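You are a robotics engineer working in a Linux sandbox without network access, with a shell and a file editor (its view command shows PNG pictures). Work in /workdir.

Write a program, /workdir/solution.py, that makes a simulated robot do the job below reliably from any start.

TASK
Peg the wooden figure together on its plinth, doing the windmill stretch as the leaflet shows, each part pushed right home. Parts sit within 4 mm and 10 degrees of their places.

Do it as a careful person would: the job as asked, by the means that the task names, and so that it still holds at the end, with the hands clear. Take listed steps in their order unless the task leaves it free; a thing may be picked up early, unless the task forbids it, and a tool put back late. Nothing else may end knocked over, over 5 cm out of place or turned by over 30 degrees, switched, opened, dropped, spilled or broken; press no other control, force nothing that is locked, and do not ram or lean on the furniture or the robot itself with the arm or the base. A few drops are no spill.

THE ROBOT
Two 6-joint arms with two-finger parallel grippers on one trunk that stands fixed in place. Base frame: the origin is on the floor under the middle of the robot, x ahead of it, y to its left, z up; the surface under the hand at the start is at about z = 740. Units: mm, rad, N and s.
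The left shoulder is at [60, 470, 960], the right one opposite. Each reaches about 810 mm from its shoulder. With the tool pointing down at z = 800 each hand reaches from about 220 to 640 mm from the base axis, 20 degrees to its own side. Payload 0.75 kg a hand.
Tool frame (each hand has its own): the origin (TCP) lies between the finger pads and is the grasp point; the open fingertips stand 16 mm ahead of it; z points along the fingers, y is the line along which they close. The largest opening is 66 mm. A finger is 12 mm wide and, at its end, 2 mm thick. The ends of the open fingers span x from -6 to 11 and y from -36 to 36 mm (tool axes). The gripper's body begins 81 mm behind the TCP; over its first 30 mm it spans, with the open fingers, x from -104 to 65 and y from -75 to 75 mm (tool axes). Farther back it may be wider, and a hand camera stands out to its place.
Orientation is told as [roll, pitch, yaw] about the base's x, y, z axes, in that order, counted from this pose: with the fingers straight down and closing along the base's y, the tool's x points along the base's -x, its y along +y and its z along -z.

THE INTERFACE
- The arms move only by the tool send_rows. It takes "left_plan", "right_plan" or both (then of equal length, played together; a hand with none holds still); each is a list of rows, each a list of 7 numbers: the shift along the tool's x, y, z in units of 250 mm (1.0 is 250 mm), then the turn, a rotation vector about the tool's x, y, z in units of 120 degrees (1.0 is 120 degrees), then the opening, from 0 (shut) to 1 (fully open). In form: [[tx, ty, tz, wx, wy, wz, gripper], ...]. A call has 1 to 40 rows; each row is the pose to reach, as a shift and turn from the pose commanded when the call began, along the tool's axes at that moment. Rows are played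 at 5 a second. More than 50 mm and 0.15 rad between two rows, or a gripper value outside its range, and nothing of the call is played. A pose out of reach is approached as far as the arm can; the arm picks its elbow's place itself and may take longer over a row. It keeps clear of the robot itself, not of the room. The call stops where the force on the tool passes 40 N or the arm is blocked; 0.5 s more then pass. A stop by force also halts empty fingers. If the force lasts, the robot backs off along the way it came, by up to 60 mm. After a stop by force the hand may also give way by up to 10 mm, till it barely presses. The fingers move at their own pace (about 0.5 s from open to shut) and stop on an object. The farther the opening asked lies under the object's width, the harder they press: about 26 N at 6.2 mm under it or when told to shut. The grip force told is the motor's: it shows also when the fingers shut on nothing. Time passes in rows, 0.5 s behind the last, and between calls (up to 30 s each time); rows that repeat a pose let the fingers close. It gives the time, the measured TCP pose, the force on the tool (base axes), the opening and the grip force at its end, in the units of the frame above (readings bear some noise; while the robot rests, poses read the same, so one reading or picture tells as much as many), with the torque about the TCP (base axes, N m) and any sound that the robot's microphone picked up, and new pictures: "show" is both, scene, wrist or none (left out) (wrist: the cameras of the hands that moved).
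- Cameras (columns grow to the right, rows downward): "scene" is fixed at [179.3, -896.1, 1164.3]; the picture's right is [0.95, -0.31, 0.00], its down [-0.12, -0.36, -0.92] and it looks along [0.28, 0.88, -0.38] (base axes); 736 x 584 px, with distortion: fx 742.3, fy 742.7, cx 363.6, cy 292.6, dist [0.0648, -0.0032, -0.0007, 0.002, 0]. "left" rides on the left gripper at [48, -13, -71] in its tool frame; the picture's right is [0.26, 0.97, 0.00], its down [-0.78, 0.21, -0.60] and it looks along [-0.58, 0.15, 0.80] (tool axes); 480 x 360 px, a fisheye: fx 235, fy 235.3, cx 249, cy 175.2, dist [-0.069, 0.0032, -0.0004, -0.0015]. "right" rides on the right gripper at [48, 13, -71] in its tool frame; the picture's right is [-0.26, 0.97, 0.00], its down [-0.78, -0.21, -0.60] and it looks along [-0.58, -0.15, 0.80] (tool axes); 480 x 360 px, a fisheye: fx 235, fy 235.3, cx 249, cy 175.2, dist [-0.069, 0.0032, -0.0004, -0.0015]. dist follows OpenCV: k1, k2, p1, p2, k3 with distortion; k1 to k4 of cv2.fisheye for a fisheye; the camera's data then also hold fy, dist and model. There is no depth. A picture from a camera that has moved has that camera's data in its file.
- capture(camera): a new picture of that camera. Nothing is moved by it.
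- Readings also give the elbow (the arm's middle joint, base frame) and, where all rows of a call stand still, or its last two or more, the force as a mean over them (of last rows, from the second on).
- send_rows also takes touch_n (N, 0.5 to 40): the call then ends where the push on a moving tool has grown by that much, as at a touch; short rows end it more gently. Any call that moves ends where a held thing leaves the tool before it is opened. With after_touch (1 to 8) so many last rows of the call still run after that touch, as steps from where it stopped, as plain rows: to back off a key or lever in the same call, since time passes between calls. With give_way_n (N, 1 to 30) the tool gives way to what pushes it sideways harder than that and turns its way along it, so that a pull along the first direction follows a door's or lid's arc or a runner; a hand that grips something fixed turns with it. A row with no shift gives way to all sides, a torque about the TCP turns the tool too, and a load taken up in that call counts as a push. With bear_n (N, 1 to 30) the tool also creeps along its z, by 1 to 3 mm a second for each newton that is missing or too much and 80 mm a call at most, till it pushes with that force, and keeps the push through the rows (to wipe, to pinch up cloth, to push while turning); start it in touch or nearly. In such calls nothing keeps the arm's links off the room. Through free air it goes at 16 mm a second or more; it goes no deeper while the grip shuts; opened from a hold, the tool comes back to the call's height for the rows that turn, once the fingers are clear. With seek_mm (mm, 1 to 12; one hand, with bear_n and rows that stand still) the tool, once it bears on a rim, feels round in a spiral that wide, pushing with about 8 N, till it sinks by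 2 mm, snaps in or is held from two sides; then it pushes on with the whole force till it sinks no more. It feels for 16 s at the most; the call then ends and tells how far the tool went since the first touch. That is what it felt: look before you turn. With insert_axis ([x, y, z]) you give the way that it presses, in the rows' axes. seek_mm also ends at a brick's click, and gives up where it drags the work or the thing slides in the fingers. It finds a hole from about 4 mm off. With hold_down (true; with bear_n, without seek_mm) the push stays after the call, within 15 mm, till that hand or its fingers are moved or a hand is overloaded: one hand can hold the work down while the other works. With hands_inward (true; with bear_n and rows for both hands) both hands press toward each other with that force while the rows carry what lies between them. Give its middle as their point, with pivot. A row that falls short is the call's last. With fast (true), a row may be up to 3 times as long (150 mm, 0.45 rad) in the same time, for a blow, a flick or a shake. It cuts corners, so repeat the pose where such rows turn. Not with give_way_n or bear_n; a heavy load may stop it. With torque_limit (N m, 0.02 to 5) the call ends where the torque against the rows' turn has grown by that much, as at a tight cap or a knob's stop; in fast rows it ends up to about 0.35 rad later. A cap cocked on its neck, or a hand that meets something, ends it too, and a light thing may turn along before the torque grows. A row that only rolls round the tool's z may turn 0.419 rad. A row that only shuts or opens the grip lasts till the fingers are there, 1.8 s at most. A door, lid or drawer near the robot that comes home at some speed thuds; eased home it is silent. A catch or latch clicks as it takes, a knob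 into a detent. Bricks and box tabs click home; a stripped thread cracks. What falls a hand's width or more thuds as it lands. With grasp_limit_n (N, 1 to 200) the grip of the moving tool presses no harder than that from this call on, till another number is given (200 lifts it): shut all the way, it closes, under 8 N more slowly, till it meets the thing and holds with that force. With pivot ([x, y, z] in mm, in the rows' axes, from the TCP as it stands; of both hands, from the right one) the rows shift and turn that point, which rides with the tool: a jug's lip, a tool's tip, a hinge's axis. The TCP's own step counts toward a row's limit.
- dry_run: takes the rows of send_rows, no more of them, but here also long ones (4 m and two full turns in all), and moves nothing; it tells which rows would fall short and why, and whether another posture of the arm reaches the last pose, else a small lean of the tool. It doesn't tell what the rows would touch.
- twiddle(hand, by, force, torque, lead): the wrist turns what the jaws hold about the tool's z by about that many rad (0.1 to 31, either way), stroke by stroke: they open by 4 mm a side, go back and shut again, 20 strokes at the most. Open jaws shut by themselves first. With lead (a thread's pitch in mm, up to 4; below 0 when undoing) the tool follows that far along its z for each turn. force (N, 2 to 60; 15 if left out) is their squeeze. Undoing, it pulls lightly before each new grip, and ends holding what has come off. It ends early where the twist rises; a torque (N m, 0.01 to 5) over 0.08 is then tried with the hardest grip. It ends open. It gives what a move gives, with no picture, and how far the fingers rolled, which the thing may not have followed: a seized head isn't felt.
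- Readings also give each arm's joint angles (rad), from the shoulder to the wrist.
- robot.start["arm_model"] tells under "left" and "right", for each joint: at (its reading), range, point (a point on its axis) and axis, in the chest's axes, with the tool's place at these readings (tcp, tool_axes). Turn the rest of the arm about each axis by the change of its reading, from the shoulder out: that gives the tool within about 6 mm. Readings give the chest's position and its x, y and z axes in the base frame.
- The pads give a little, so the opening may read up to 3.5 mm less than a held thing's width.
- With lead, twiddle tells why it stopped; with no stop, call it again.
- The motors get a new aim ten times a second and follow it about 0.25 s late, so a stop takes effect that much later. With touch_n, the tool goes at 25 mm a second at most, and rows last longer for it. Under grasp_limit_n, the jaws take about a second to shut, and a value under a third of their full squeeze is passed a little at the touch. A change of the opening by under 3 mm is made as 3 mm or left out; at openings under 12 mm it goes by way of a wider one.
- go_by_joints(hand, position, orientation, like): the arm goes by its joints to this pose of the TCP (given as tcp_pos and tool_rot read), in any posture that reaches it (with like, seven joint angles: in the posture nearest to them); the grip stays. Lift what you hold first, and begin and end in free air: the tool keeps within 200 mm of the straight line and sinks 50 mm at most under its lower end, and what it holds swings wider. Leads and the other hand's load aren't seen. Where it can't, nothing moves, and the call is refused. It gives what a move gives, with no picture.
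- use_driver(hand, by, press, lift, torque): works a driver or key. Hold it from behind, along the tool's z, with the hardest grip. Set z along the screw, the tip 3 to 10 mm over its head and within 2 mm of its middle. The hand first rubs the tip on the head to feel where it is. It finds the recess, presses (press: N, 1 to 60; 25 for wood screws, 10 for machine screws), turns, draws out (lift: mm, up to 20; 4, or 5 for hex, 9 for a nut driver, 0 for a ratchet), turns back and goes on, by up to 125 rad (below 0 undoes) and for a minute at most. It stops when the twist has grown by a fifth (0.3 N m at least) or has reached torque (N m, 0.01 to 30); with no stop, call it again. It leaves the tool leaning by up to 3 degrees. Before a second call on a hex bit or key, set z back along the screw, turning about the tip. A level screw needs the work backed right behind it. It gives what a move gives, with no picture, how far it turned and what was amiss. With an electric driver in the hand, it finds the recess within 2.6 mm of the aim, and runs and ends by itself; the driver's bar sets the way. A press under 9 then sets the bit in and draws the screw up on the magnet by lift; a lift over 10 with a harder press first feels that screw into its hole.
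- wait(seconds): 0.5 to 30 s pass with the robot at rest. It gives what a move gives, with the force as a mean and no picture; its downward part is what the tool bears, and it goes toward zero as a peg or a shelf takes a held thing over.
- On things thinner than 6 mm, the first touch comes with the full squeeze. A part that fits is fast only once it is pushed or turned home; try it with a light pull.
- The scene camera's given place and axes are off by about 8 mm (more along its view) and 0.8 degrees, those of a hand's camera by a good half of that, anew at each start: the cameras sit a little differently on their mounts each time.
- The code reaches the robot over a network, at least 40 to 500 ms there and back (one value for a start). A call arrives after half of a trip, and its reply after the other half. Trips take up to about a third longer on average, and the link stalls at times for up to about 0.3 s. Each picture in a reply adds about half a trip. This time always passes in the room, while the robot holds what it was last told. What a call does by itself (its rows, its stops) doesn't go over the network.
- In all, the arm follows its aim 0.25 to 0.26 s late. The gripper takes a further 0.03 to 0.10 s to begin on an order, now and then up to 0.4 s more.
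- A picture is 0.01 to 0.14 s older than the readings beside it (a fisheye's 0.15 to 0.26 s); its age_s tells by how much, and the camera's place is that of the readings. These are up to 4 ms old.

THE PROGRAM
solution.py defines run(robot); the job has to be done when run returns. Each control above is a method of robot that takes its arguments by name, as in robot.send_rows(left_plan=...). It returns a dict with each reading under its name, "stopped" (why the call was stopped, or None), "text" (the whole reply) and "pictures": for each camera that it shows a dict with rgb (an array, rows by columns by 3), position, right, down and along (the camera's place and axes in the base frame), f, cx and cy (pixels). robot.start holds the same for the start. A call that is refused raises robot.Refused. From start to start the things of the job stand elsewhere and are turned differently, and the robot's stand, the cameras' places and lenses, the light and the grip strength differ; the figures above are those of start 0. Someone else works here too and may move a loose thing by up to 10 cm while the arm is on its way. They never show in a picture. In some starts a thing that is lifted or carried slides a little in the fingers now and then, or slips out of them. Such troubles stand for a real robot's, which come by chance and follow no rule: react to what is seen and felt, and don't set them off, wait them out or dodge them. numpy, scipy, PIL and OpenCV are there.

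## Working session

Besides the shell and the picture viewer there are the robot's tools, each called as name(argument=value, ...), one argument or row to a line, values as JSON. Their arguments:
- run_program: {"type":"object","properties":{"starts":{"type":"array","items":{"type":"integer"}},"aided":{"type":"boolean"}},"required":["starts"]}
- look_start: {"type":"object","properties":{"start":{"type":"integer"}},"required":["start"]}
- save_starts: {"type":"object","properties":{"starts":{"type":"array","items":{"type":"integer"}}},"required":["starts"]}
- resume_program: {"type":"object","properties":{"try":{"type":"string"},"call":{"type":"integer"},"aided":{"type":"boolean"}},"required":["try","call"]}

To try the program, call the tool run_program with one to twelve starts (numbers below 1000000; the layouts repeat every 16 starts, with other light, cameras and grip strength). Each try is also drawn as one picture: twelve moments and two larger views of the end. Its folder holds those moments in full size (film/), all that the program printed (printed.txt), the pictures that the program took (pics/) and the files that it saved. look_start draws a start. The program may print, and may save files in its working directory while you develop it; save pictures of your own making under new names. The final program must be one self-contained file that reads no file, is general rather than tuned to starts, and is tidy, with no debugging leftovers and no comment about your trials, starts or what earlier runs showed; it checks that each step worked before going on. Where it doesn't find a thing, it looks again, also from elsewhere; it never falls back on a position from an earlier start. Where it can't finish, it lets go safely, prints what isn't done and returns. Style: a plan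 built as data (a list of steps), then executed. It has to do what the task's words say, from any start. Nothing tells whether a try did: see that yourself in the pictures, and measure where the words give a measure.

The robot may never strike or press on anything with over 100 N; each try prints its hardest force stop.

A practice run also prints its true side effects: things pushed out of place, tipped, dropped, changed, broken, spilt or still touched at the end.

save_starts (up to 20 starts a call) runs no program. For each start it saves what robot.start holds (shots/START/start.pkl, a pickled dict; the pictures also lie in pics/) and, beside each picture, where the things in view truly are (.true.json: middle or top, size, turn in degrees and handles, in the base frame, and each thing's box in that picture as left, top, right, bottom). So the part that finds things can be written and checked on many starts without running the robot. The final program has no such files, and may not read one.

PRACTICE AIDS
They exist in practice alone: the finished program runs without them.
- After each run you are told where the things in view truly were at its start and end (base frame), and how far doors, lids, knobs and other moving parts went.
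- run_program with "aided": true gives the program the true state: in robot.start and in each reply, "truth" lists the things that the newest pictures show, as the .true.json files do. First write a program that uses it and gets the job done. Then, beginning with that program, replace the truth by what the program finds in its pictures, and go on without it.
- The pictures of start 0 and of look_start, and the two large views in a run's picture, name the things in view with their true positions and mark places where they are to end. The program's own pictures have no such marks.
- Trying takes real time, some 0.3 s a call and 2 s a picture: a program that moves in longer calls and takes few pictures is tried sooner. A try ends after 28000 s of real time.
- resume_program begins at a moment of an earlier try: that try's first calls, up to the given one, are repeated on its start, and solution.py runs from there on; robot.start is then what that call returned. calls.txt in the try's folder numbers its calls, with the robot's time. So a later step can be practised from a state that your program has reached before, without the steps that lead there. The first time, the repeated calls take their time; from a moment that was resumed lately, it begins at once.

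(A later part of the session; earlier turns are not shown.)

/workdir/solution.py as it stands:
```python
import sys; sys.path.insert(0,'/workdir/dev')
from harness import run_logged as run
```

run_program(
  starts=[145,146,147,148,150,151,152,154,157,159],
  aided=true,
)

```text
start 145: the program ran to its end; ended at 1063 s after 720 calls; force stops 0; side effects: none; picture: runs/046_start145/film.png
truly, at the start (base frame, mm): toy shoe middle [440.0, 51.0, 766.0], turned -77.0 degrees; toy shoe middle [373.0, -437.0, 764.0], turned 177.0 degrees; figure shin middle [458.0, 124.0, 787.0], turned 134.0 degrees; figure shin middle [588.0, -378.0, 787.0], turned 146.0 degrees; figure thigh middle [369.0, 9.0, 789.0], turned -180.0 degrees; figure thigh middle [692.0, -135.0, 789.0], turned 75.0 degrees; hip block middle [617.0, -291.0, 771.0], turned -36.0 degrees; pegged arm middle [650.0, 140.0, 821.0], turned -90.0 degrees; figure trunk middle [598.0, 50.0, 807.0], turned -90.0 degrees; wristband arm middle [660.0, -380.0, 813.0], turned -90.0 degrees; figure head middle [380.0, -282.0, 780.0], turned -76.0 degrees; weighted plinth middle [510.0, -125.0, 763.0], turned -90.0 degrees; figure kit board middle [535.0, -125.0, 778.0], turned -90.0 degrees; kneading disc middle [420.0, -525.0, 751.0], turned -90.0 degrees
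truly, at the end (base frame, mm): toy shoe middle [551.0, -158.0, 784.0], turned -88.0 degrees; toy shoe middle [552.0, -92.0, 784.0], turned -89.0 degrees; figure shin middle [565.0, -158.0, 829.0], turned 156.0 degrees; figure shin middle [566.0, -92.0, 829.0], turned -157.0 degrees; figure thigh middle [566.0, -91.0, 897.0], turned 75.0 degrees; figure thigh middle [565.0, -158.0, 897.0], turned 17.0 degrees; hip block middle [565.0, -124.0, 949.0], turned 89.0 degrees; pegged arm middle [465.0, -125.0, 839.0], turned -124.0 degrees; figure trunk middle [504.0, -125.0, 960.0], turned -90.0 degrees; wristband arm middle [466.0, -124.0, 1071.0], turned -48.0 degrees; figure head middle [408.0, -125.0, 961.0], turned -178.0 degrees; kneading disc middle [420.0, -525.0, 751.0], turned -90.0 degrees; massage knob middle [391.0, -620.0, 753.0], turned 90.0 degrees; massage knob middle [391.0, -680.0, 753.0], turned 90.0 degrees; kneading disc middle [538.0, -525.0, 751.0], turned -90.0 degrees; massage knob middle [391.0, -740.0, 753.0], turned 90.0 degrees
the figure is built

start 146: the program ran to its end; ended at 887 s after 593 calls; force stops 0; side effects: none; picture: runs/046_start146/film.png
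truly, at the start (base frame, mm): toy shoe middle [361.0, -4.0, 766.0], turned 36.0 degrees; toy shoe middle [276.0, -243.0, 766.0], turned -169.0 degrees; figure shin middle [503.0, 110.0, 787.0], turned 5.0 degrees; figure shin middle [337.0, -311.0, 787.0], turned 165.0 degrees; figure thigh middle [392.0, 118.0, 789.0], turned 145.0 degrees; figure thigh middle [424.0, -465.0, 789.0], turned -139.0 degrees; hip block middle [549.0, -339.0, 771.0], turned -111.0 degrees; pegged arm middle [550.0, 90.0, 821.0], turned -90.0 degrees; figure trunk middle [498.0, 0.0, 807.0], turned -90.0 degrees; wristband arm middle [560.0, -430.0, 813.0], turned -90.0 degrees; figure head middle [549.0, -166.0, 780.0], turned 129.0 degrees; weighted plinth middle [410.0, -175.0, 763.0], turned -90.0 degrees; figure kit board middle [435.0, -175.0, 778.0], turned -90.0 degrees
truly, at the end (base frame, mm): toy shoe middle [451.0, -208.0, 784.0], turned -90.0 degrees; toy shoe middle [451.0, -142.0, 784.0], turned -90.0 degrees; figure shin middle [465.0, -208.0, 829.0], turned 130.0 degrees; figure shin middle [465.0, -142.0, 829.0], turned -167.0 degrees; figure thigh middle [465.0, -208.0, 897.0], turned -134.0 degrees; figure thigh middle [465.0, -142.0, 897.0], turned -76.0 degrees; hip block middle [465.0, -175.0, 949.0], turned -90.0 degrees; pegged arm middle [365.0, -175.0, 839.0], turned -83.0 degrees; figure trunk middle [403.0, -175.0, 960.0], turned -89.0 degrees; wristband arm middle [365.0, -176.0, 1071.0], turned 13.0 degrees; figure head middle [307.0, -177.0, 961.0], turned -156.0 degrees; kneading disc middle [320.0, -575.0, 751.0], turned -90.0 degrees; kneading disc middle [438.0, -575.0, 751.0], turned -90.0 degrees; massage knob middle [291.0, -670.0, 753.0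], turned 90.0 degrees; massage knob middle [291.0, -730.0, 753.0], turned 90.0 degrees; idler gear middle [545.0, -560.0, 750.0], turned -90.0 degrees
the figure is built

start 147: the program ran to its end; ended at 1068 s after 749 calls; force stops 0; side effects: none; picture: runs/046_start147/film.png
truly, at the start (base frame, mm): toy shoe middle [428.0, 56.0, 766.0], turned -14.0 degrees; toy shoe middle [351.0, -138.0, 762.0], turned -1.0 degrees; figure shin middle [391.0, 148.0, 787.0], turned -72.0 degrees; figure shin middle [604.0, -304.0, 787.0], turned -64.0 degrees; figure thigh middle [481.0, 140.0, 789.0], turned -171.0 degrees; figure thigh middle [686.0, -273.0, 789.0], turned 35.0 degrees; hip block middle [668.0, -153.0, 771.0], turned 90.0 degrees; pegged arm middle [650.0, 140.0, 821.0], turned -90.0 degrees; figure trunk middle [598.0, 50.0, 807.0], turned -90.0 degrees; wristband arm middle [660.0, -380.0, 813.0], turned -90.0 degrees; figure head middle [458.0, -281.0, 780.0], turned -66.0 degrees; massage knob middle [391.0, -740.0, 753.0], turned 90.0 degrees; massage knob middle [391.0, -680.0, 753.0], turned 90.0 degrees; massage knob middle [391.0, -800.0, 753.0], turned 90.0 degrees; massage knob middle [391.0, -620.0, 753.0], turned 90.0 degrees; machine housing middle [511.0, -710.0, 765.0], turned -90.0 degrees
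truly, at the end (base frame, mm): toy shoe middle [552.0, -92.0, 784.0], turned -89.0 degrees; toy shoe middle [551.0, -159.0, 784.0], turned -87.0 degrees; figure shin middle [565.0, -158.0, 829.0], turned -57.0 degrees; figure shin middle [566.0, -92.0, 829.0], turned 41.0 degrees; figure thigh middle [565.0, -158.0, 897.0], turned 145.0 degrees; figure thigh middle [566.0, -92.0, 897.0], turned 104.0 degrees; hip block middle [565.0, -125.0, 949.0], turned 89.0 degrees; pegged arm middle [465.0, -125.0, 839.0], turned -58.0 degrees; figure trunk middle [504.0, -125.0, 959.0], turned -90.0 degrees; wristband arm middle [465.0, -125.0, 1071.0], turned -3.0 degrees; figure head middle [408.0, -125.0, 962.0], turned -81.0 degrees; kneading disc middle [420.0, -525.0, 751.0], turned -90.0 degrees; massage knob middle [391.0, -620.0, 753.0], turned 90.0 degrees; massage knob middle [391.0, -680.0, 753.0], turned 90.0 degrees; kneading disc middle [538.0, -525.0, 751.0], turned -90.0 degrees; massage knob middle [391.0, -740.0, 753.0], turned 90.0 degrees
the figure is built

start 148: the program ran to its end; ended at 961 s after 696 calls; force stops 0; side effects: none; picture: runs/046_start148/film.png
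truly, at the start (base frame, mm): toy shoe middle [320.0, -99.0, 766.0], turned 147.0 degrees; toy shoe middle [525.0, -332.0, 766.0], turned -137.0 degrees; figure shin middle [412.0, 51.0, 787.0], turned -161.0 degrees; figure shin middle [405.0, -315.0, 787.0], turned -155.0 degrees; figure thigh middle [536.0, 146.0, 789.0], turned -96.0 degrees; figure thigh middle [550.0, -417.0, 789.0], turned -88.0 degrees; hip block middle [623.0, -172.0, 771.0], turned -87.0 degrees; pegged arm middle [600.0, 140.0, 821.0], turned -90.0 degrees; figure trunk middle [548.0, 50.0, 807.0], turned -90.0 degrees; wristband arm middle [610.0, -380.0, 813.0], turned -90.0 degrees; figure head middle [540.0, -251.0, 780.0], turned 169.0 degrees; massage knob middle [341.0, -740.0, 753.0], turned 90.0 degrees; massage knob middle [341.0, -800.0, 753.0], turned 90.0 degrees; massage knob middle [341.0, -680.0, 753.0], turned 90.0 degrees; massage knob middle [341.0, -620.0, 753.0], turned 90.0 degrees; machine housing middle [461.0, -710.0, 765.0], turned -90.0 degrees
truly, at the end (base frame, mm): toy shoe middle [501.0, -158.0, 784.0], turned -89.0 degrees; toy shoe middle [502.0, -92.0, 784.0], turned -90.0 degrees; figure shin middle [516.0, -158.0, 829.0], turned 162.0 degrees; figure shin middle [516.0, -91.0, 829.0], turned -79.0 degrees; figure thigh middle [516.0, -158.0, 897.0], turned -127.0 degrees; figure thigh middle [515.0, -91.0, 897.0], turned -18.0 degrees; hip block middle [516.0, -125.0, 949.0], turned -89.0 degrees; pegged arm middle [415.0, -125.0, 839.0], turned -92.0 degrees; figure trunk middle [454.0, -125.0, 959.0], turned -89.0 degrees; wristband arm middle [416.0, -125.0, 1071.0], turned -137.0 degrees; figure head middle [358.0, -126.0, 961.0], turned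 -89.0 degrees; kneading disc middle [370.0, -525.0, 751.0], turned -90.0 degrees; massage knob middle [341.0, -620.0, 753.0], turned 90.0 degrees; massage knob middle [341.0, -680.0, 753.0], turned 90.0 degrees; kneading disc middle [488.0, -525.0, 751.0], turned -90.0 degrees; massage knob middle [341.0, -740.0, 753.0], turned 90.0 degrees
the figure is built

start 150: the program ran to its end; ended at 1151 s after 709 calls; force stops 0; side effects: none; picture: runs/046_start150/film.png
truly, at the start (base frame, mm): toy shoe middle [369.0, 241.0, 763.0], turned 167.0 degrees; toy shoe middle [442.0, -266.0, 766.0], turned 167.0 degrees; figure shin middle [459.0, 142.0, 787.0], turned 25.0 degrees; figure shin middle [372.0, -69.0, 787.0], turned -132.0 degrees; figure thigh middle [583.0, 221.0, 789.0], turned 97.0 degrees; figure thigh middle [368.0, -296.0, 789.0], turned 124.0 degrees; hip block middle [679.0, -210.0, 771.0], turned -94.0 degrees; pegged arm middle [650.0, 190.0, 821.0], turned -90.0 degrees; figure trunk middle [598.0, 100.0, 807.0], turned -90.0 degrees; wristband arm middle [660.0, -330.0, 813.0], turned -90.0 degrees; figure head middle [370.0, -215.0, 780.0], turned -137.0 degrees; weighted plinth middle [510.0, -75.0, 763.0], turned -90.0 degrees; figure kit board middle [535.0, -75.0, 778.0], turned -90.0 degrees; kneading disc middle [420.0, -475.0, 751.0], turned -90.0 degrees
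truly, at the end (base frame, mm): toy shoe middle [552.0, -108.0, 784.0], turned -88.0 degrees; toy shoe middle [552.0, -42.0, 784.0], turned -90.0 degrees; figure shin middle [565.0, -108.0, 829.0], turned 32.0 degrees; figure shin middle [566.0, -42.0, 829.0], turned 163.0 degrees; figure thigh middle [565.0, -108.0, 897.0], turned 62.0 degrees; figure thigh middle [566.0, -42.0, 897.0], turned 53.0 degrees; hip block middle [565.0, -74.0, 949.0], turned 90.0 degrees; pegged arm middle [465.0, -75.0, 839.0], turned -115.0 degrees; figure trunk middle [504.0, -75.0, 960.0], turned -90.0 degrees; wristband arm middle [465.0, -75.0, 1071.0], turned 0.0 degrees; figure head middle [407.0, -75.0, 961.0], turned -98.0 degrees; massage knob middle [391.0, -570.0, 753.0], turned 90.0 degrees; kneading disc middle [420.0, -475.0, 751.0], turned -90.0 degrees; massage knob middle [391.0, -630.0, 753.0], turned 90.0 degrees; massage knob middle [391.0, -690.0, 753.0], turned 90.0 degrees; kneading disc middle [538.0, -475.0, 751.0], turned -90.0 degrees
the figure is built

start 151: the program ran to its end; ended at 1181 s after 810 calls; force stops 0; side effects: none; picture: runs/046_start151/film.png
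truly, at the start (base frame, mm): toy shoe middle [378.0, 214.0, 766.0], turned 37.0 degrees; toy shoe middle [560.0, -332.0, 766.0], turned -174.0 degrees; figure shin middle [379.0, 143.0, 787.0], turned 56.0 degrees; figure shin middle [408.0, -206.0, 787.0], turned -30.0 degrees; figure thigh middle [357.0, 80.0, 789.0], turned -5.0 degrees; figure thigh middle [702.0, -349.0, 776.0], turned -104.0 degrees; hip block middle [613.0, -127.0, 771.0], turned -99.0 degrees; pegged arm middle [600.0, 190.0, 821.0], turned -90.0 degrees; figure trunk middle [548.0, 100.0, 807.0], turned -90.0 degrees; wristband arm middle [610.0, -330.0, 813.0], turned -90.0 degrees; figure head middle [355.0, -344.0, 780.0], turned 30.0 degrees; weighted plinth middle [460.0, -75.0, 763.0], turned -90.0 degrees; figure kit board middle [485.0, -75.0, 778.0], turned -90.0 degrees; kneading disc middle [370.0, -475.0, 751.0], turned -90.0 degrees; kneading disc middle [488.0, -475.0, 751.0], turned -90.0 degrees
truly, at the end (base frame, mm): toy shoe middle [501.0, -108.0, 784.0], turned -89.0 degrees; toy shoe middle [502.0, -42.0, 784.0], turned -90.0 degrees; figure shin middle [515.0, -108.0, 829.0], turned 45.0 degrees; figure shin middle [516.0, -41.0, 829.0], turned 105.0 degrees; figure thigh middle [516.0, -42.0, 897.0], turned -70.0 degrees; figure thigh middle [515.0, -108.0, 897.0], turned -27.0 degrees; hip block middle [516.0, -74.0, 949.0], turned -90.0 degrees; pegged arm middle [415.0, -75.0, 839.0], turned -56.0 degrees; figure trunk middle [454.0, -74.0, 959.0], turned -90.0 degrees; wristband arm middle [416.0, -74.0, 1071.0], turned 10.0 degrees; figure head middle [358.0, -75.0, 961.0], turned -89.0 degrees; kneading disc middle [370.0, -475.0, 751.0], turned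 -90.0 degrees; massage knob middle [341.0, -570.0, 753.0], turned 90.0 degrees; massage knob middle [341.0, -630.0, 753.0], turned 90.0 degrees; kneading disc middle [488.0, -475.0, 751.0], turned -90.0 degrees; massage knob middle [341.0, -690.0, 753.0], turned 90.0 degrees
the figure is built

start 152: the program ran to its end; ended at 911 s after 568 calls; force stops 0; side effects: none; picture: runs/046_start152/film.png
truly, at the start (base frame, mm): toy shoe middle [442.0, -335.0, 766.0], turned 42.0 degrees; toy shoe middle [328.0, -414.0, 766.0], turned 110.0 degrees; figure shin middle [353.0, 108.0, 787.0], turned -47.0 degrees; figure shin middle [361.0, -343.0, 787.0], turned -69.0 degrees; figure thigh middle [462.0, 113.0, 789.0], turned -156.0 degrees; figure thigh middle [425.0, -412.0, 789.0], turned 147.0 degrees; hip block middle [615.0, -322.0, 771.0], turned -84.0 degrees; pegged arm middle [600.0, 90.0, 821.0], turned -90.0 degrees; figure trunk middle [548.0, 0.0, 807.0], turned -90.0 degrees; wristband arm middle [610.0, -430.0, 813.0], turned -90.0 degrees; figure head middle [524.0, -298.0, 780.0], turned -74.0 degrees; weighted plinth middle [460.0, -175.0, 763.0], turned -90.0 degrees; figure kit board middle [485.0, -175.0, 778.0], turned -90.0 degrees; kneading disc middle [370.0, -575.0, 751.0], turned -90.0 degrees; kneading disc middle [488.0, -575.0, 751.0], turned -90.0 degrees; idler gear middle [595.0, -560.0, 750.0], turned -90.0 degrees
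truly, at the end (base frame, mm): toy shoe middle [501.0, -142.0, 784.0], turned -90.0 degrees; toy shoe middle [501.0, -208.0, 784.0], turned -90.0 degrees; figure shin middle [515.0, -207.0, 829.0], turned 28.0 degrees; figure shin middle [515.0, -141.0, 829.0], turned 112.0 degrees; figure thigh middle [515.0, -207.0, 897.0], turned -100.0 degrees; figure thigh middle [515.0, -141.0, 897.0], turned -45.0 degrees; hip block middle [515.0, -174.0, 949.0], turned 90.0 degrees; pegged arm middle [415.0, -175.0, 839.0], turned -164.0 degrees; figure trunk middle [454.0, -174.0, 959.0], turned -89.0 degrees; wristband arm middle [416.0, -174.0, 1071.0], turned 11.0 degrees; figure head middle [357.0, -176.0, 962.0], turned -70.0 degrees; kneading disc middle [370.0, -575.0, 751.0], turned -90.0 degrees; massage knob middle [341.0, -670.0, 753.0], turned 90.0 degrees; kneading disc middle [488.0, -575.0, 751.0], turned -90.0 degrees; massage knob middle [341.0, -730.0, 753.0], turned 90.0 degrees; idler gear middle [595.0, -560.0, 750.0], turned -90.0 degrees
the figure is built

start 154: the program ran to its end; ended at 1038 s after 675 calls; force stops 0; side effects: none; picture: runs/046_start154/film.png
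truly, at the start (base frame, mm): toy shoe middle [325.0, 51.0, 766.0], turned 73.0 degrees; toy shoe middle [402.0, -294.0, 766.0], turned 5.0 degrees; figure shin middle [426.0, 196.0, 787.0], turned -46.0 degrees; figure shin middle [534.0, -373.0, 787.0], turned -87.0 degrees; figure thigh middle [525.0, 202.0, 789.0], turned -98.0 degrees; figure thigh middle [338.0, -323.0, 789.0], turned 38.0 degrees; hip block middle [583.0, -228.0, 771.0], turned 176.0 degrees; pegged arm middle [600.0, 190.0, 821.0], turned -90.0 degrees; figure trunk middle [548.0, 100.0, 807.0], turned -90.0 degrees; wristband arm middle [610.0, -330.0, 813.0], turned -90.0 degrees; figure head middle [416.0, 66.0, 780.0], turned -52.0 degrees; weighted plinth middle [460.0, -75.0, 763.0], turned -90.0 degrees; figure kit board middle [485.0, -75.0, 778.0], turned -90.0 degrees
truly, at the end (base frame, mm): toy shoe middle [501.0, -108.0, 784.0], turned -89.0 degrees; toy shoe middle [501.0, -42.0, 784.0], turned -88.0 degrees; figure shin middle [516.0, -108.0, 829.0], turned -65.0 degrees; figure shin middle [515.0, -41.0, 829.0], turned -14.0 degrees; figure thigh middle [515.0, -41.0, 897.0], turned -78.0 degrees; figure thigh middle [516.0, -107.0, 897.0], turned 180.0 degrees; hip block middle [515.0, -74.0, 949.0], turned -89.0 degrees; pegged arm middle [416.0, -75.0, 839.0], turned -49.0 degrees; figure trunk middle [454.0, -75.0, 959.0], turned -89.0 degrees; wristband arm middle [416.0, -75.0, 1071.0], turned 12.0 degrees; figure head middle [358.0, -76.0, 962.0], turned -92.0 degrees; kneading disc middle [370.0, -475.0, 751.0], turned -90.0 degrees; massage knob middle [341.0, -570.0, 753.0], turned 90.0 degrees; massage knob middle [341.0, -630.0, 753.0], turned 90.0 degrees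; kneading disc middle [488.0, -475.0, 751.0], turned -90.0 degrees; massage knob middle [341.0, -690.0, 753.0], turned 90.0 degrees
the figure is built

start 157: the program ran to its end; ended at 1274 s after 779 calls; force stops 0; side effects: none; picture: runs/046_start157/film.png
truly, at the start (base frame, mm): toy shoe middle [574.0, -113.0, 766.0], turned 18.0 degrees; toy shoe middle [415.0, -476.0, 766.0], turned 18.0 degrees; figure shin middle [617.0, 108.0, 779.0], turned 37.0 degrees; figure shin middle [412.0, -401.0, 787.0], turned -138.0 degrees; figure thigh middle [350.0, 141.0, 781.0], turned 78.0 degrees; figure thigh middle [482.0, -455.0, 789.0], turned -160.0 degrees; hip block middle [581.0, -334.0, 771.0], turned 75.0 degrees; pegged arm middle [550.0, 90.0, 821.0], turned -90.0 degrees; figure trunk middle [498.0, 0.0, 807.0], turned -90.0 degrees; wristband arm middle [560.0, -430.0, 813.0], turned -90.0 degrees; figure head middle [268.0, -367.0, 780.0], turned 67.0 degrees; weighted plinth middle [410.0, -175.0, 763.0], turned -90.0 degrees; figure kit board middle [435.0, -175.0, 778.0], turned -90.0 degrees; kneading disc middle [320.0, -575.0, 751.0], turned -90.0 degrees; kneading disc middle [438.0, -575.0, 751.0], turned -90.0 degrees; idler gear middle [545.0, -560.0, 750.0], turned -90.0 degrees
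truly, at the end (base frame, mm): toy shoe middle [451.0, -208.0, 784.0], turned -90.0 degrees; toy shoe middle [451.0, -142.0, 784.0], turned -91.0 degrees; figure shin middle [465.0, -208.0, 829.0], turned -44.0 degrees; figure shin middle [466.0, -142.0, 829.0], turned 78.0 degrees; figure thigh middle [465.0, -208.0, 897.0], turned 166.0 degrees; figure thigh middle [466.0, -142.0, 897.0], turned 45.0 degrees; hip block middle [466.0, -175.0, 949.0], turned 90.0 degrees; pegged arm middle [365.0, -175.0, 839.0], turned -81.0 degrees; figure trunk middle [404.0, -175.0, 959.0], turned -90.0 degrees; wristband arm middle [366.0, -174.0, 1071.0], turned -146.0 degrees; figure head middle [308.0, -175.0, 962.0], turned 94.0 degrees; kneading disc middle [320.0, -575.0, 751.0], turned -90.0 degrees; kneading disc middle [438.0, -575.0, 751.0], turned -90.0 degrees; massage knob middle [291.0, -670.0, 753.0], turned 90.0 degrees; massage knob middle [291.0, -730.0, 753.0], turned 90.0 degrees; idler gear middle [545.0, -560.0, 750.0], turned -90.0 degrees
the figure is built

start 159: the program ran to its end; ended at 979 s after 613 calls; force stops 0; side effects: none; picture: runs/046_start159/film.png
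truly, at the start (base frame, mm): toy shoe middle [360.0, 94.0, 766.0], turned 5.0 degrees; toy shoe middle [423.0, -417.0, 766.0], turned -2.0 degrees; figure shin middle [435.0, 32.0, 787.0], turned -92.0 degrees; figure shin middle [331.0, -168.0, 787.0], turned -113.0 degrees; figure thigh middle [651.0, 137.0, 789.0], turned -89.0 degrees; figure thigh middle [405.0, -240.0, 789.0], turned -162.0 degrees; hip block middle [536.0, -274.0, 771.0], turned 87.0 degrees; pegged arm middle [600.0, 140.0, 821.0], turned -90.0 degrees; figure trunk middle [548.0, 50.0, 807.0], turned -90.0 degrees; wristband arm middle [610.0, -380.0, 813.0], turned -90.0 degrees; figure head middle [623.0, -127.0, 780.0], turned -9.0 degrees; weighted plinth middle [460.0, -125.0, 763.0], turned -90.0 degrees; figure kit board middle [485.0, -125.0, 778.0], turned -90.0 degrees
truly, at the end (base frame, mm): toy shoe middle [501.0, -158.0, 784.0], turned -91.0 degrees; toy shoe middle [501.0, -92.0, 784.0], turned -90.0 degrees; figure shin middle [515.0, -158.0, 829.0], turned -115.0 degrees; figure shin middle [516.0, -92.0, 829.0], turned -52.0 degrees; figure thigh middle [516.0, -158.0, 897.0], turned 176.0 degrees; figure thigh middle [516.0, -92.0, 897.0], turned -65.0 degrees; hip block middle [516.0, -125.0, 949.0], turned 90.0 degrees; pegged arm middle [415.0, -125.0, 839.0], turned -61.0 degrees; figure trunk middle [454.0, -125.0, 959.0], turned -90.0 degrees; wristband arm middle [416.0, -125.0, 1071.0], turned -34.0 degrees; figure head middle [358.0, -125.0, 962.0], turned 87.0 degrees; kneading disc middle [370.0, -525.0, 751.0], turned -90.0 degrees; massage knob middle [341.0, -620.0, 753.0], turned 90.0 degrees; massage knob middle [341.0, -680.0, 753.0], turned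 90.0 degrees; kneading disc middle [488.0, -525.0, 751.0], turned -90.0 degrees; massage knob middle [341.0, -740.0, 753.0], turned 90.0 degrees
the figure is built
```

```bash
cd /workdir; rm -rf dev_046; cp -r dev dev_046; for d in runs/046_*; do echo == $d necks $(grep -c " neck " $d/notes.txt) lowers $(grep -c "LOWER" $d/notes.txt) takes $(grep -c "== take" $d/notes.txt) $(grep PEAK $d/notes.txt); grep -E "TROUBLE|PUSH False|RESEAT|SHOVE|Traceback|PUT AWAY" $d/notes.txt | cut -c1-150; done
```

```text
== runs/046_start145 necks 10 lowers 31 takes 16 [720] PEAK MB 277 CPU 169
[370]    PUSH False
[506] TROUBLE the left arm stopped: stopped in row 10 (left hand): the held thing left the tool; the commanded pose is now the measured one
[507] PUT AWAY
[528] TROUBLE the trunk is not where it should be
== runs/046_start146 necks 13 lowers 24 takes 12 [593] PEAK MB 286 CPU 140
[63]    PUSH False
== runs/046_start147 necks 13 lowers 28 takes 15 [749] PEAK MB 272 CPU 142
[569] TROUBLE the trunk lies otherwise than it seemed
== runs/046_start148 necks 16 lowers 26 takes 15 [696] PEAK MB 286 CPU 145
[567] TROUBLE the right arm stopped: stopped in row 11 (right hand): the held thing left the tool; the commanded pose is now the measured one
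== runs/046_start150 necks 16 lowers 25 takes 16 [709] PEAK MB 271 CPU 143
[82] TROUBLE the left arm stopped: stopped in row 5 (left hand): the held thing left the tool; the commanded pose is now the measured one
== runs/046_start151 necks 10 lowers 30 takes 19 [810] PEAK MB 292 CPU 183
[177] TROUBLE the shoe is not where it should be
[446] PUT AWAY
== runs/046_start152 necks 12 lowers 26 takes 11 [568] PEAK MB 274 CPU 113
== runs/046_start154 necks 15 lowers 28 takes 14 [675] PEAK MB 280 CPU 129
[138]    PUSH False
== runs/046_start157 necks 11 lowers 34 takes 16 [779] PEAK MB 278 CPU 175
[40] TROUBLE the right arm stopped: stopped in row 5 (right hand): the held thing left the tool; the commanded pose is now the measured one
[91] TROUBLE the right arm stopped: stopped in row 6 (right hand): the held thing left the tool; the commanded pose is now the measured one
[92] PUT AWAY
[228]    PUSH False
[245]    PUSH False
[261]    PUSH False
== runs/046_start159 necks 12 lowers 22 takes 15 [613] PEAK MB 276 CPU 132
[71] TROUBLE the shoe lies otherwise than it seemed
[75] TROUBLE the shoe lies otherwise than it seemed
```

View /workdir/runs/046_start157/film.png

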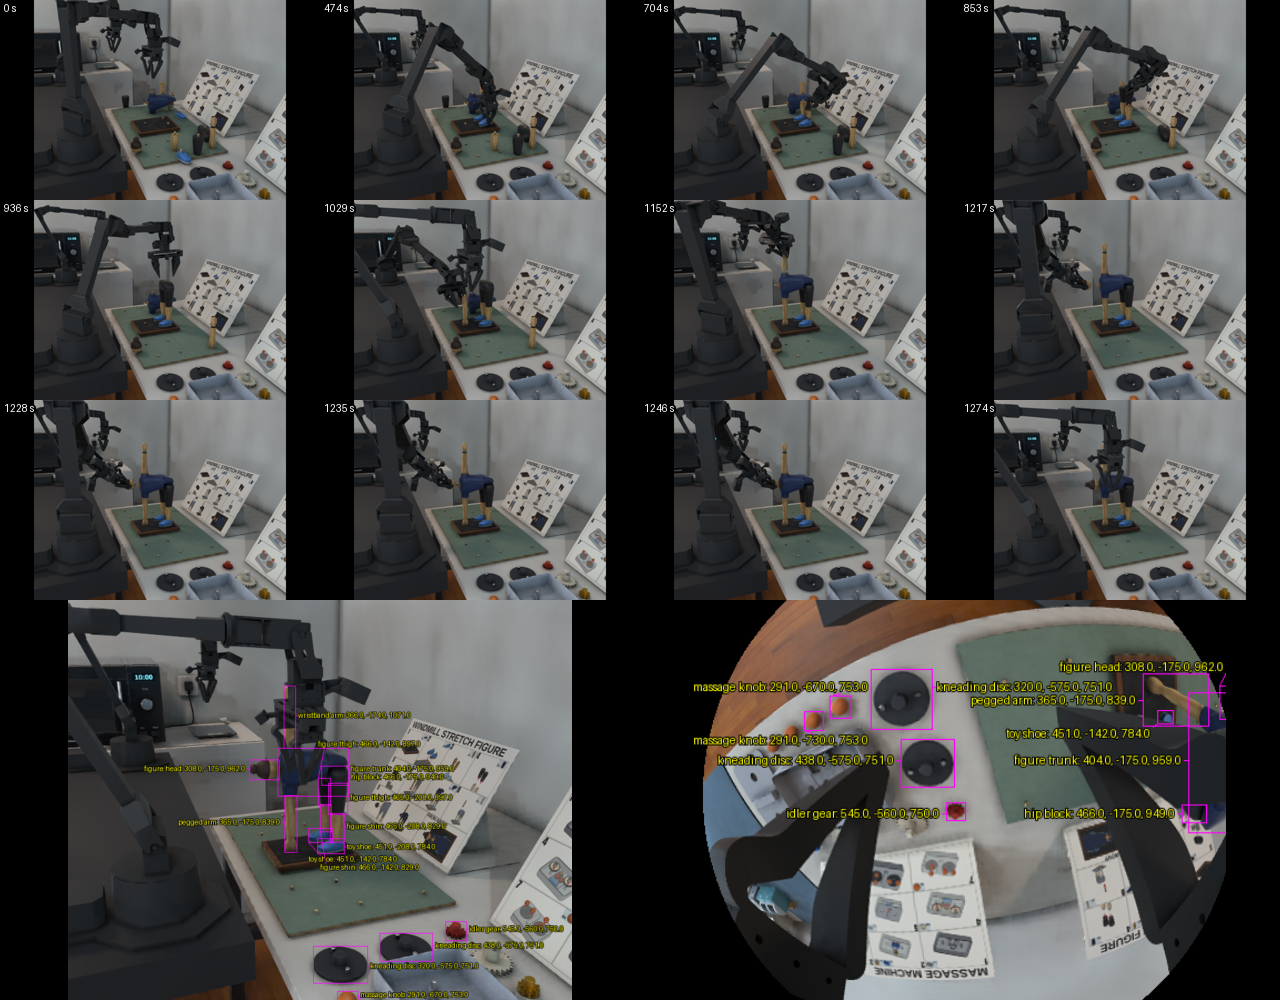

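```bash
cd /workdir && ls && cat tools/build.py
```

```text
dev
dev_028
dev_032
dev_035
dev_037
dev_043
dev_046
old
pics
runs
shots
solution.py
start0
tools
view
"""Concatenates the modules into one file."""
import re,sys,os
ORDER=['geom','cam','kit','belief','arm','world','room','holds','find','handle','job']
def build():
    out=[]
    for m in ORDER:
        p=f'/workdir/dev/{m}.py'
        if os.path.exists(p): out.append(re.sub(r'^from (%s) import \*\n+'%'|'.join(ORDER),'',open(p).read(),flags=re.M).strip('\n'))
    return '\n\n\n'.join(out)+'\n'
if __name__=='__main__':
    s=build(); open('/workdir/dev/built.py','w').write(s)
    if 'final' in sys.argv: open('/workdir/solution.py','w').write(s)
    print(len(s.splitlines()),'lines')
```

```bash
cd /workdir && python3 tools/build.py final && cp solution.py old/final_046.py && grep -n "#" solution.py | head -150
```

```text
2557 lines
17:# ---------------------------------------------------------------- frames
95:# ---------------------------------------------------------------- shapes
245:# ---------------------------------------------------------------- pictures
247:# Log brightness, red against blue and greenness of each material, counted from the kit board's green.
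259:# What each material may pass for in shadow or in bright light.
482:# ---------------------------------------------------------------- the kit and the hands, as shapes
484:# A part's frame lies in the mouth of its hole (between the two of the hip block), with z up the hole.
578:# ---------------------------------------------------------------- what is known, and how well
697:# ---------------------------------------------------------------- the arms
702:# One posture family, kept off the straight elbow and the straight wrist.
704:# How far friction lets each joint trail its aim.
706:# How hard each joint pushes, in N mm for each radian that it trails.
708:# The weight moment, in N m, above which the shoulder hardly lifts.
814:        # The part in the fingers, and what it still stands on.
895:# ---------------------------------------------------------------- the robot and what it sees
953:        # What is dark or coloured may stand before the board; the white table does not.
1074:# ---------------------------------------------------------------- keeping clear
1147:# ---------------------------------------------------------------- routes
1254:# ---------------------------------------------------------------- ways to hold the parts
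1321:# Further holds, which only serve to pick up a part that has fallen.
1520:# ---------------------------------------------------------------- finding the board
1550:# ---------------------------------------------------------------- finding the parts
1553:# How surely a part must have been seen: from afar, after one closer look, and after two.
1708:# ---------------------------------------------------------------- looking about
1787:# The parts of the kit, the large ones first, so that none is taken for a smaller one.
1860:# ---------------------------------------------------------------- taking and setting down
2049:        # The fingers barely clear the trunk: they slide down and along it, to where it is narrower, before they rise.
2138:# ---------------------------------------------------------------- pegging
2304:# ---------------------------------------------------------------- the job
2327:# The parts by which a leaning figure is best pulled upright.
2465:            # It may have fallen onto its peg.
```

```bash
cd /workdir && grep -n "print(\|open(\|import \|pickle\|truth\|\.save\|imwrite" solution.py; python3 -m pyflakes solution.py 2>&1 | head
```

```text
7:import copy
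9:import cv2
10:import numpy as np
11:from scipy import ndimage
12:from scipy.sparse.csgraph import dijkstra
13:from scipy.spatial.distance import cdist
14:from scipy.spatial.transform import Rotation
2522:            print(f'trouble: {trouble}')
2557:    print('the figure is built' if job.finished else 'not done: ' + ', '.join(step.name for step in job.undone()))
python3.13: No module named pyflakes
```

```bash
cd /workdir && sed -n 1,16p solution.py && sed -n 2300,2557p solution.py
```

```text
"""Pegs the wooden figure together on its plinth, in the windmill stretch that the leaflet shows.

The plan is the list STEPS, in the last section. The sections before it hold the means: the kit's shapes are fitted to
the edges in every picture, which keeps one belief about the parts, the cameras and the arms' errors up to date, and
each carry is planned and steered from that belief. Units are mm, rad and N.
"""
import copy

import cv2
import numpy as np
from scipy import ndimage
from scipy.sparse.csgraph import dijkstra
from scipy.spatial.distance import cdist
from scipy.spatial.transform import Rotation


        draw_off(world, arm, seat)
        peg_on(world, arm, place)


# ---------------------------------------------------------------- the job


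class Step:
    """Peg a part of this kind at this place on the plinth, on the parts of these earlier steps."""

    def __init__(self, name, kind, place, *below):
        self.name, self.kind, self.place, self.below = name, kind, place, below


STEPS = [
    Step('left shoe', 'shoe', frame([55, 33, 18])),
    Step('right shoe', 'shoe', frame([55, -33, 18])),
    Step('left shin', 'shin', frame([55, 33, 42]), 'left shoe'),
    Step('right shin', 'shin', frame([55, -33, 42]), 'right shoe'),
    Step('left thigh', 'thigh', frame([55, 33, 108]), 'left shin'),
    Step('right thigh', 'thigh', frame([55, -33, 108]), 'right shin'),
    Step('hip block', 'hip block', frame([55, 0, 178]), 'left thigh', 'right thigh'),
    Step('pegged arm', 'pegged arm', frame([-45, 0, 18])),
    Step('trunk', 'trunk', frame([-45, 0, 152]), 'hip block', 'pegged arm'),
    Step('wristband arm', 'wristband arm', frame([-45, 0, 258]), 'trunk'),
    Step('head', 'head', frame([-45, 0, 152]) @ NECK, 'trunk'),
]
# The parts by which a leaning figure is best pulled upright.
HANDLES = ['pegged arm', 'hip block', 'thigh', 'shin', 'shoe', 'trunk', 'wristband arm', 'head']
MOST_MOVES, MOST_TROUBLES, MOST_REPEATS = 70, 30, 5


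class Job:
    """Works through the steps, one carry at a time, from what the world looks like after each."""

    def __init__(self, world):
        self.world, self.built, self.foreseen, self.troubles, self.finished = world, {}, set(), [], False

    def seat(self, step):
        return self.world.plinth.pose @ step.place

    def resting_on(self, step):
        return [each for each in self.built if step.name in each.below]

    def astray(self):
        """The built steps whose parts are not home."""
        return [step for step, part in self.built.items()
                if part not in self.world.figure() or not is_home(part.kind, part.pose, self.seat(step))]

    def undone(self):
        return [step for step in STEPS if step not in self.built or step in self.astray()]

    def last_step(self, part):
        return [step for step in STEPS if step.kind == part.kind][-1]

    def things_at(self, step, part):
        """What will stand about when this step comes, the part aside."""
        world, earlier = self.world, [each for each in STEPS[:STEPS.index(step)] if each not in self.built]
        kinds = {each.kind for each in earlier} - {step.kind}
        used = [thing for thing in world.loose() if thing.kind in kinds]
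        return standing(world, part, *used) + [Thing(world.belief, each.kind, self.seat(each)) for each in earlier]

    def put_by(self, part, avoid=()):
        """The cost and legs of setting the part down now where it can be fetched at its turn."""
        world, step = self.world, self.last_step(part)
        return plan_carry(world, part, self.seat(step), standing(world, part), self.things_at(step, part), avoid)

    def early_leg(self, step):
        """A carry that fetches a later part out of a corner that the growing figure would shut off, if there is one."""
        world = self.world
        for part in world.loose():
            last = self.last_step(part)
            if last is not step and part not in self.foreseen:
                self.foreseen.add(part)
                cost, _ = plan_carry(world, part, self.seat(last), self.things_at(last, part))
                if cost > 25:
                    cost_now, legs = self.put_by(part)
                    if cost_now < cost - 3:
                        return legs[0]
        return None

    def next_move(self, step):
        """The next move toward this step: of its own part, or of one that is in the way."""
        world, seat = self.world, self.seat(step)
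        parts = world.loose(step.kind)
        if not parts:
            raise Trouble(f'no {step.kind} is to be seen')
        plans = [plan_carry(world, part, seat, standing(world, part)) for part in parts]
        _, legs = min(plans, key=lambda plan: plan[0])
        if legs:
            return legs[0]
        for part in parts:
            things = standing(world, part)
            move = (plan_righting(world, part, things) or self.clearing_leg(part, seat)
                    or plan_righting(world, part, things, 0.4) or plan_shove(world, part, things))
            if move:
                return move
        raise Trouble(f'there is no way to carry the {step.kind}')

    def clearing_leg(self, part, seat):
        """A carry of another part that lets this one be fetched, if there is one."""
        world = self.world
        for other in sorted(world.loose(), key=lambda thing: np.linalg.norm(thing.middle - part.middle))[1:6]:
            _, legs = plan_carry(world, part, seat, standing(world, part, other))
            if legs or plan_righting(world, part, standing(world, part, other), 0.4):
                avoid = [other.middle, part.middle] + [leg.rest[:3, 3] for leg in legs[:-1]]
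                for leg in self.put_by(other, avoid)[1]:
                    return leg
        return None

    def carried_by(self, support, step):
        """Where the part of the step would be if it had swayed with the part that bears it."""
        pose, place = self.built[support].pose, support.place
        height = step.place[2, 3] - place[2, 3]
        return shifted(self.seat(step), (pose - self.seat(support))[:3] @ (0, 0, height, 1))

    def judge(self, views, step, guesses):
        """The pose of the step's part: its seat, unless another fits the views clearly better; None if it is gone."""
        world, part = self.world, self.built[step]
        known, seat = standing(world, part), nearest_spin(part.kind, part.pose, self.seat(step))
        poses, edges = zip(trace_alone(views, part.kind, seat, doubt(0.7, 0.007), known),
                           refit(world, views, part, guesses))
        at_home, elsewhere = Clues(world, views, known).fit(part.kind, np.array(poses)) + edges
        if at_home > max(0.1, elsewhere - 0.3):
            return seat
        near = np.abs(off_seat(part.kind, poses[1], seat)) < (20, 40, 0.35)
        return poses[1] if elsewhere > 0.4 and near.all() else None

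    def inspect(self):
        """Looks closely at what is built, and takes back the steps whose parts have come off."""
        world, views, steps, gone = self.world, [], sorted(self.built, key=STEPS.index), []
        for part in self.built.values():
            part.loosen(doubt(3, 0.03))
        for _ in range(2):
            views += look_at(world, np.mean([part.middle for part in self.built.values()], 0), 300, views)
        for arm in world.arms.values():
            park(world, arm)
        views += world.look('scene')
        tracked = {step: part.pose for step, part in self.built.items()}
        for step in steps:
            self.put_home(step)
        for step in steps:
            swayed = [self.carried_by(each, step) for each in steps if each.name in step.below]
            pose = self.judge(views, step, [tracked[step], *swayed])
            if pose is None:
                gone.append(step)
            else:
                self.built[step].put(world.plinth, pose, doubt(0.7, 0.01))
        for step in reversed(steps):
            above = self.resting_on(step)
            if any(step in gone or each not in self.astray() for each in above):
                self.put_home(step)
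            elif step in gone:
                world.things.remove(self.built.pop(step))
        return views

    def put_home(self, step):
        part = self.built[step]
        part.put(self.world.plinth, nearest_spin(part.kind, part.pose, self.seat(step)), doubt(0.5, 0.007))

    def check(self):
        """Sees whether all parts still stand where they stood, and finds those that do not."""
        world = self.world
        slipped = [step for step, part in self.built.items() if part not in world.things]
        for step in slipped:
            # It may have fallen onto its peg.
            self.built[step] = world.add(step.kind, world.plinth, self.seat(step), doubt(1, 0.01))
        self.built = {step: part for step, part in self.built.items() if part in world.figure()}
        for part in world.loose():
            part.loosen(doubt([0.3, 0.3, 0], [0, 0, 0.01]))
        views = world.look('scene')
        follow_plinth(world)
        for part in [part for part in world.loose() if world.lacks(part)]:
            world.things.remove(part)
        if slipped or self.astray() or any(map(world.lacks, world.figure())) or len(self.built) == len(STEPS):
            views = self.inspect()
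        if missing(world):
            take_stock(world, views)

    def mend(self):
        """Brings home the lowest part that stands proud, or else the leaning figure by its best handle."""
        def rank(step):
            proud = off_seat(step.kind, self.built[step].pose, self.seat(step))[0] > 5
            return (0, STEPS.index(step)) if proud else (1, HANDLES.index(step.kind))

        world = self.world
        for step in sorted(self.astray(), key=rank):
            part = self.built[step]
            leg = plan_hold(world, part, standing(world, part), HOLDS[step.kind], lambda hold: hold.cost)
            if leg is not None:
                world.failed_grips.append((leg.arm, leg.hold))
                return reseat(world, leg, step.place, not self.resting_on(step))
        raise Trouble('the figure leans and cannot be reached')

    def advance(self, step):
        world = self.world
        leg = self.early_leg(step) or self.next_move(step)
        if isinstance(leg, Shove):
            return shove(world, leg)
        world.failed_grips.append((leg.arm, leg.hold))
        take(world, leg)
        if leg.final:
            self.built[step] = leg.part
            peg_on(world, leg.arm, step.place)
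        elif leg.rest is None:
            put_away(world, leg.arm)
        else:
            set_down(world, leg.arm, leg.rest)
        world.failed_grips.pop()

    def clear_hands(self):
        for arm in self.world.arms.values():
            for _ in range(2):
                if self.attempt(lambda: clear_hand(self.world, arm)):
                    break

    def attempt(self, action):
        """Does something, and tells whether it went without trouble."""
        try:
            action()
            return True
        except (Trouble, self.world.robot.Refused, ValueError) as trouble:
            print(f'trouble: {trouble}')
            self.troubles.append((len(self.built), str(trouble)))
            return False

    def hopeless(self):
        repeats = max(map(self.troubles.count, self.troubles), default=0)
        return len(self.troubles) > MOST_TROUBLES or repeats > MOST_REPEATS

    def move_on(self):
        self.check()
        self.finished = not self.undone()
        if self.astray():
            self.mend()
        elif self.undone():
            self.advance(self.undone()[0])

    def work(self):
        world = self.world
        while not self.hopeless() and not self.attempt(lambda: survey(world)):
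            pass
        for _ in range(MOST_MOVES):
            if self.finished or self.hopeless():
                break
            if not self.attempt(self.move_on):
                self.clear_hands()
        if world.board is not None:
            self.clear_hands()
        for arm in world.arms.values():
            if arm.held is not None:
                self.attempt(lambda: let_down(world, arm))


def run(robot):
    job = Job(World(robot))
    job.work()
    print('the figure is built' if job.finished else 'not done: ' + ', '.join(step.name for step in job.undone()))
```

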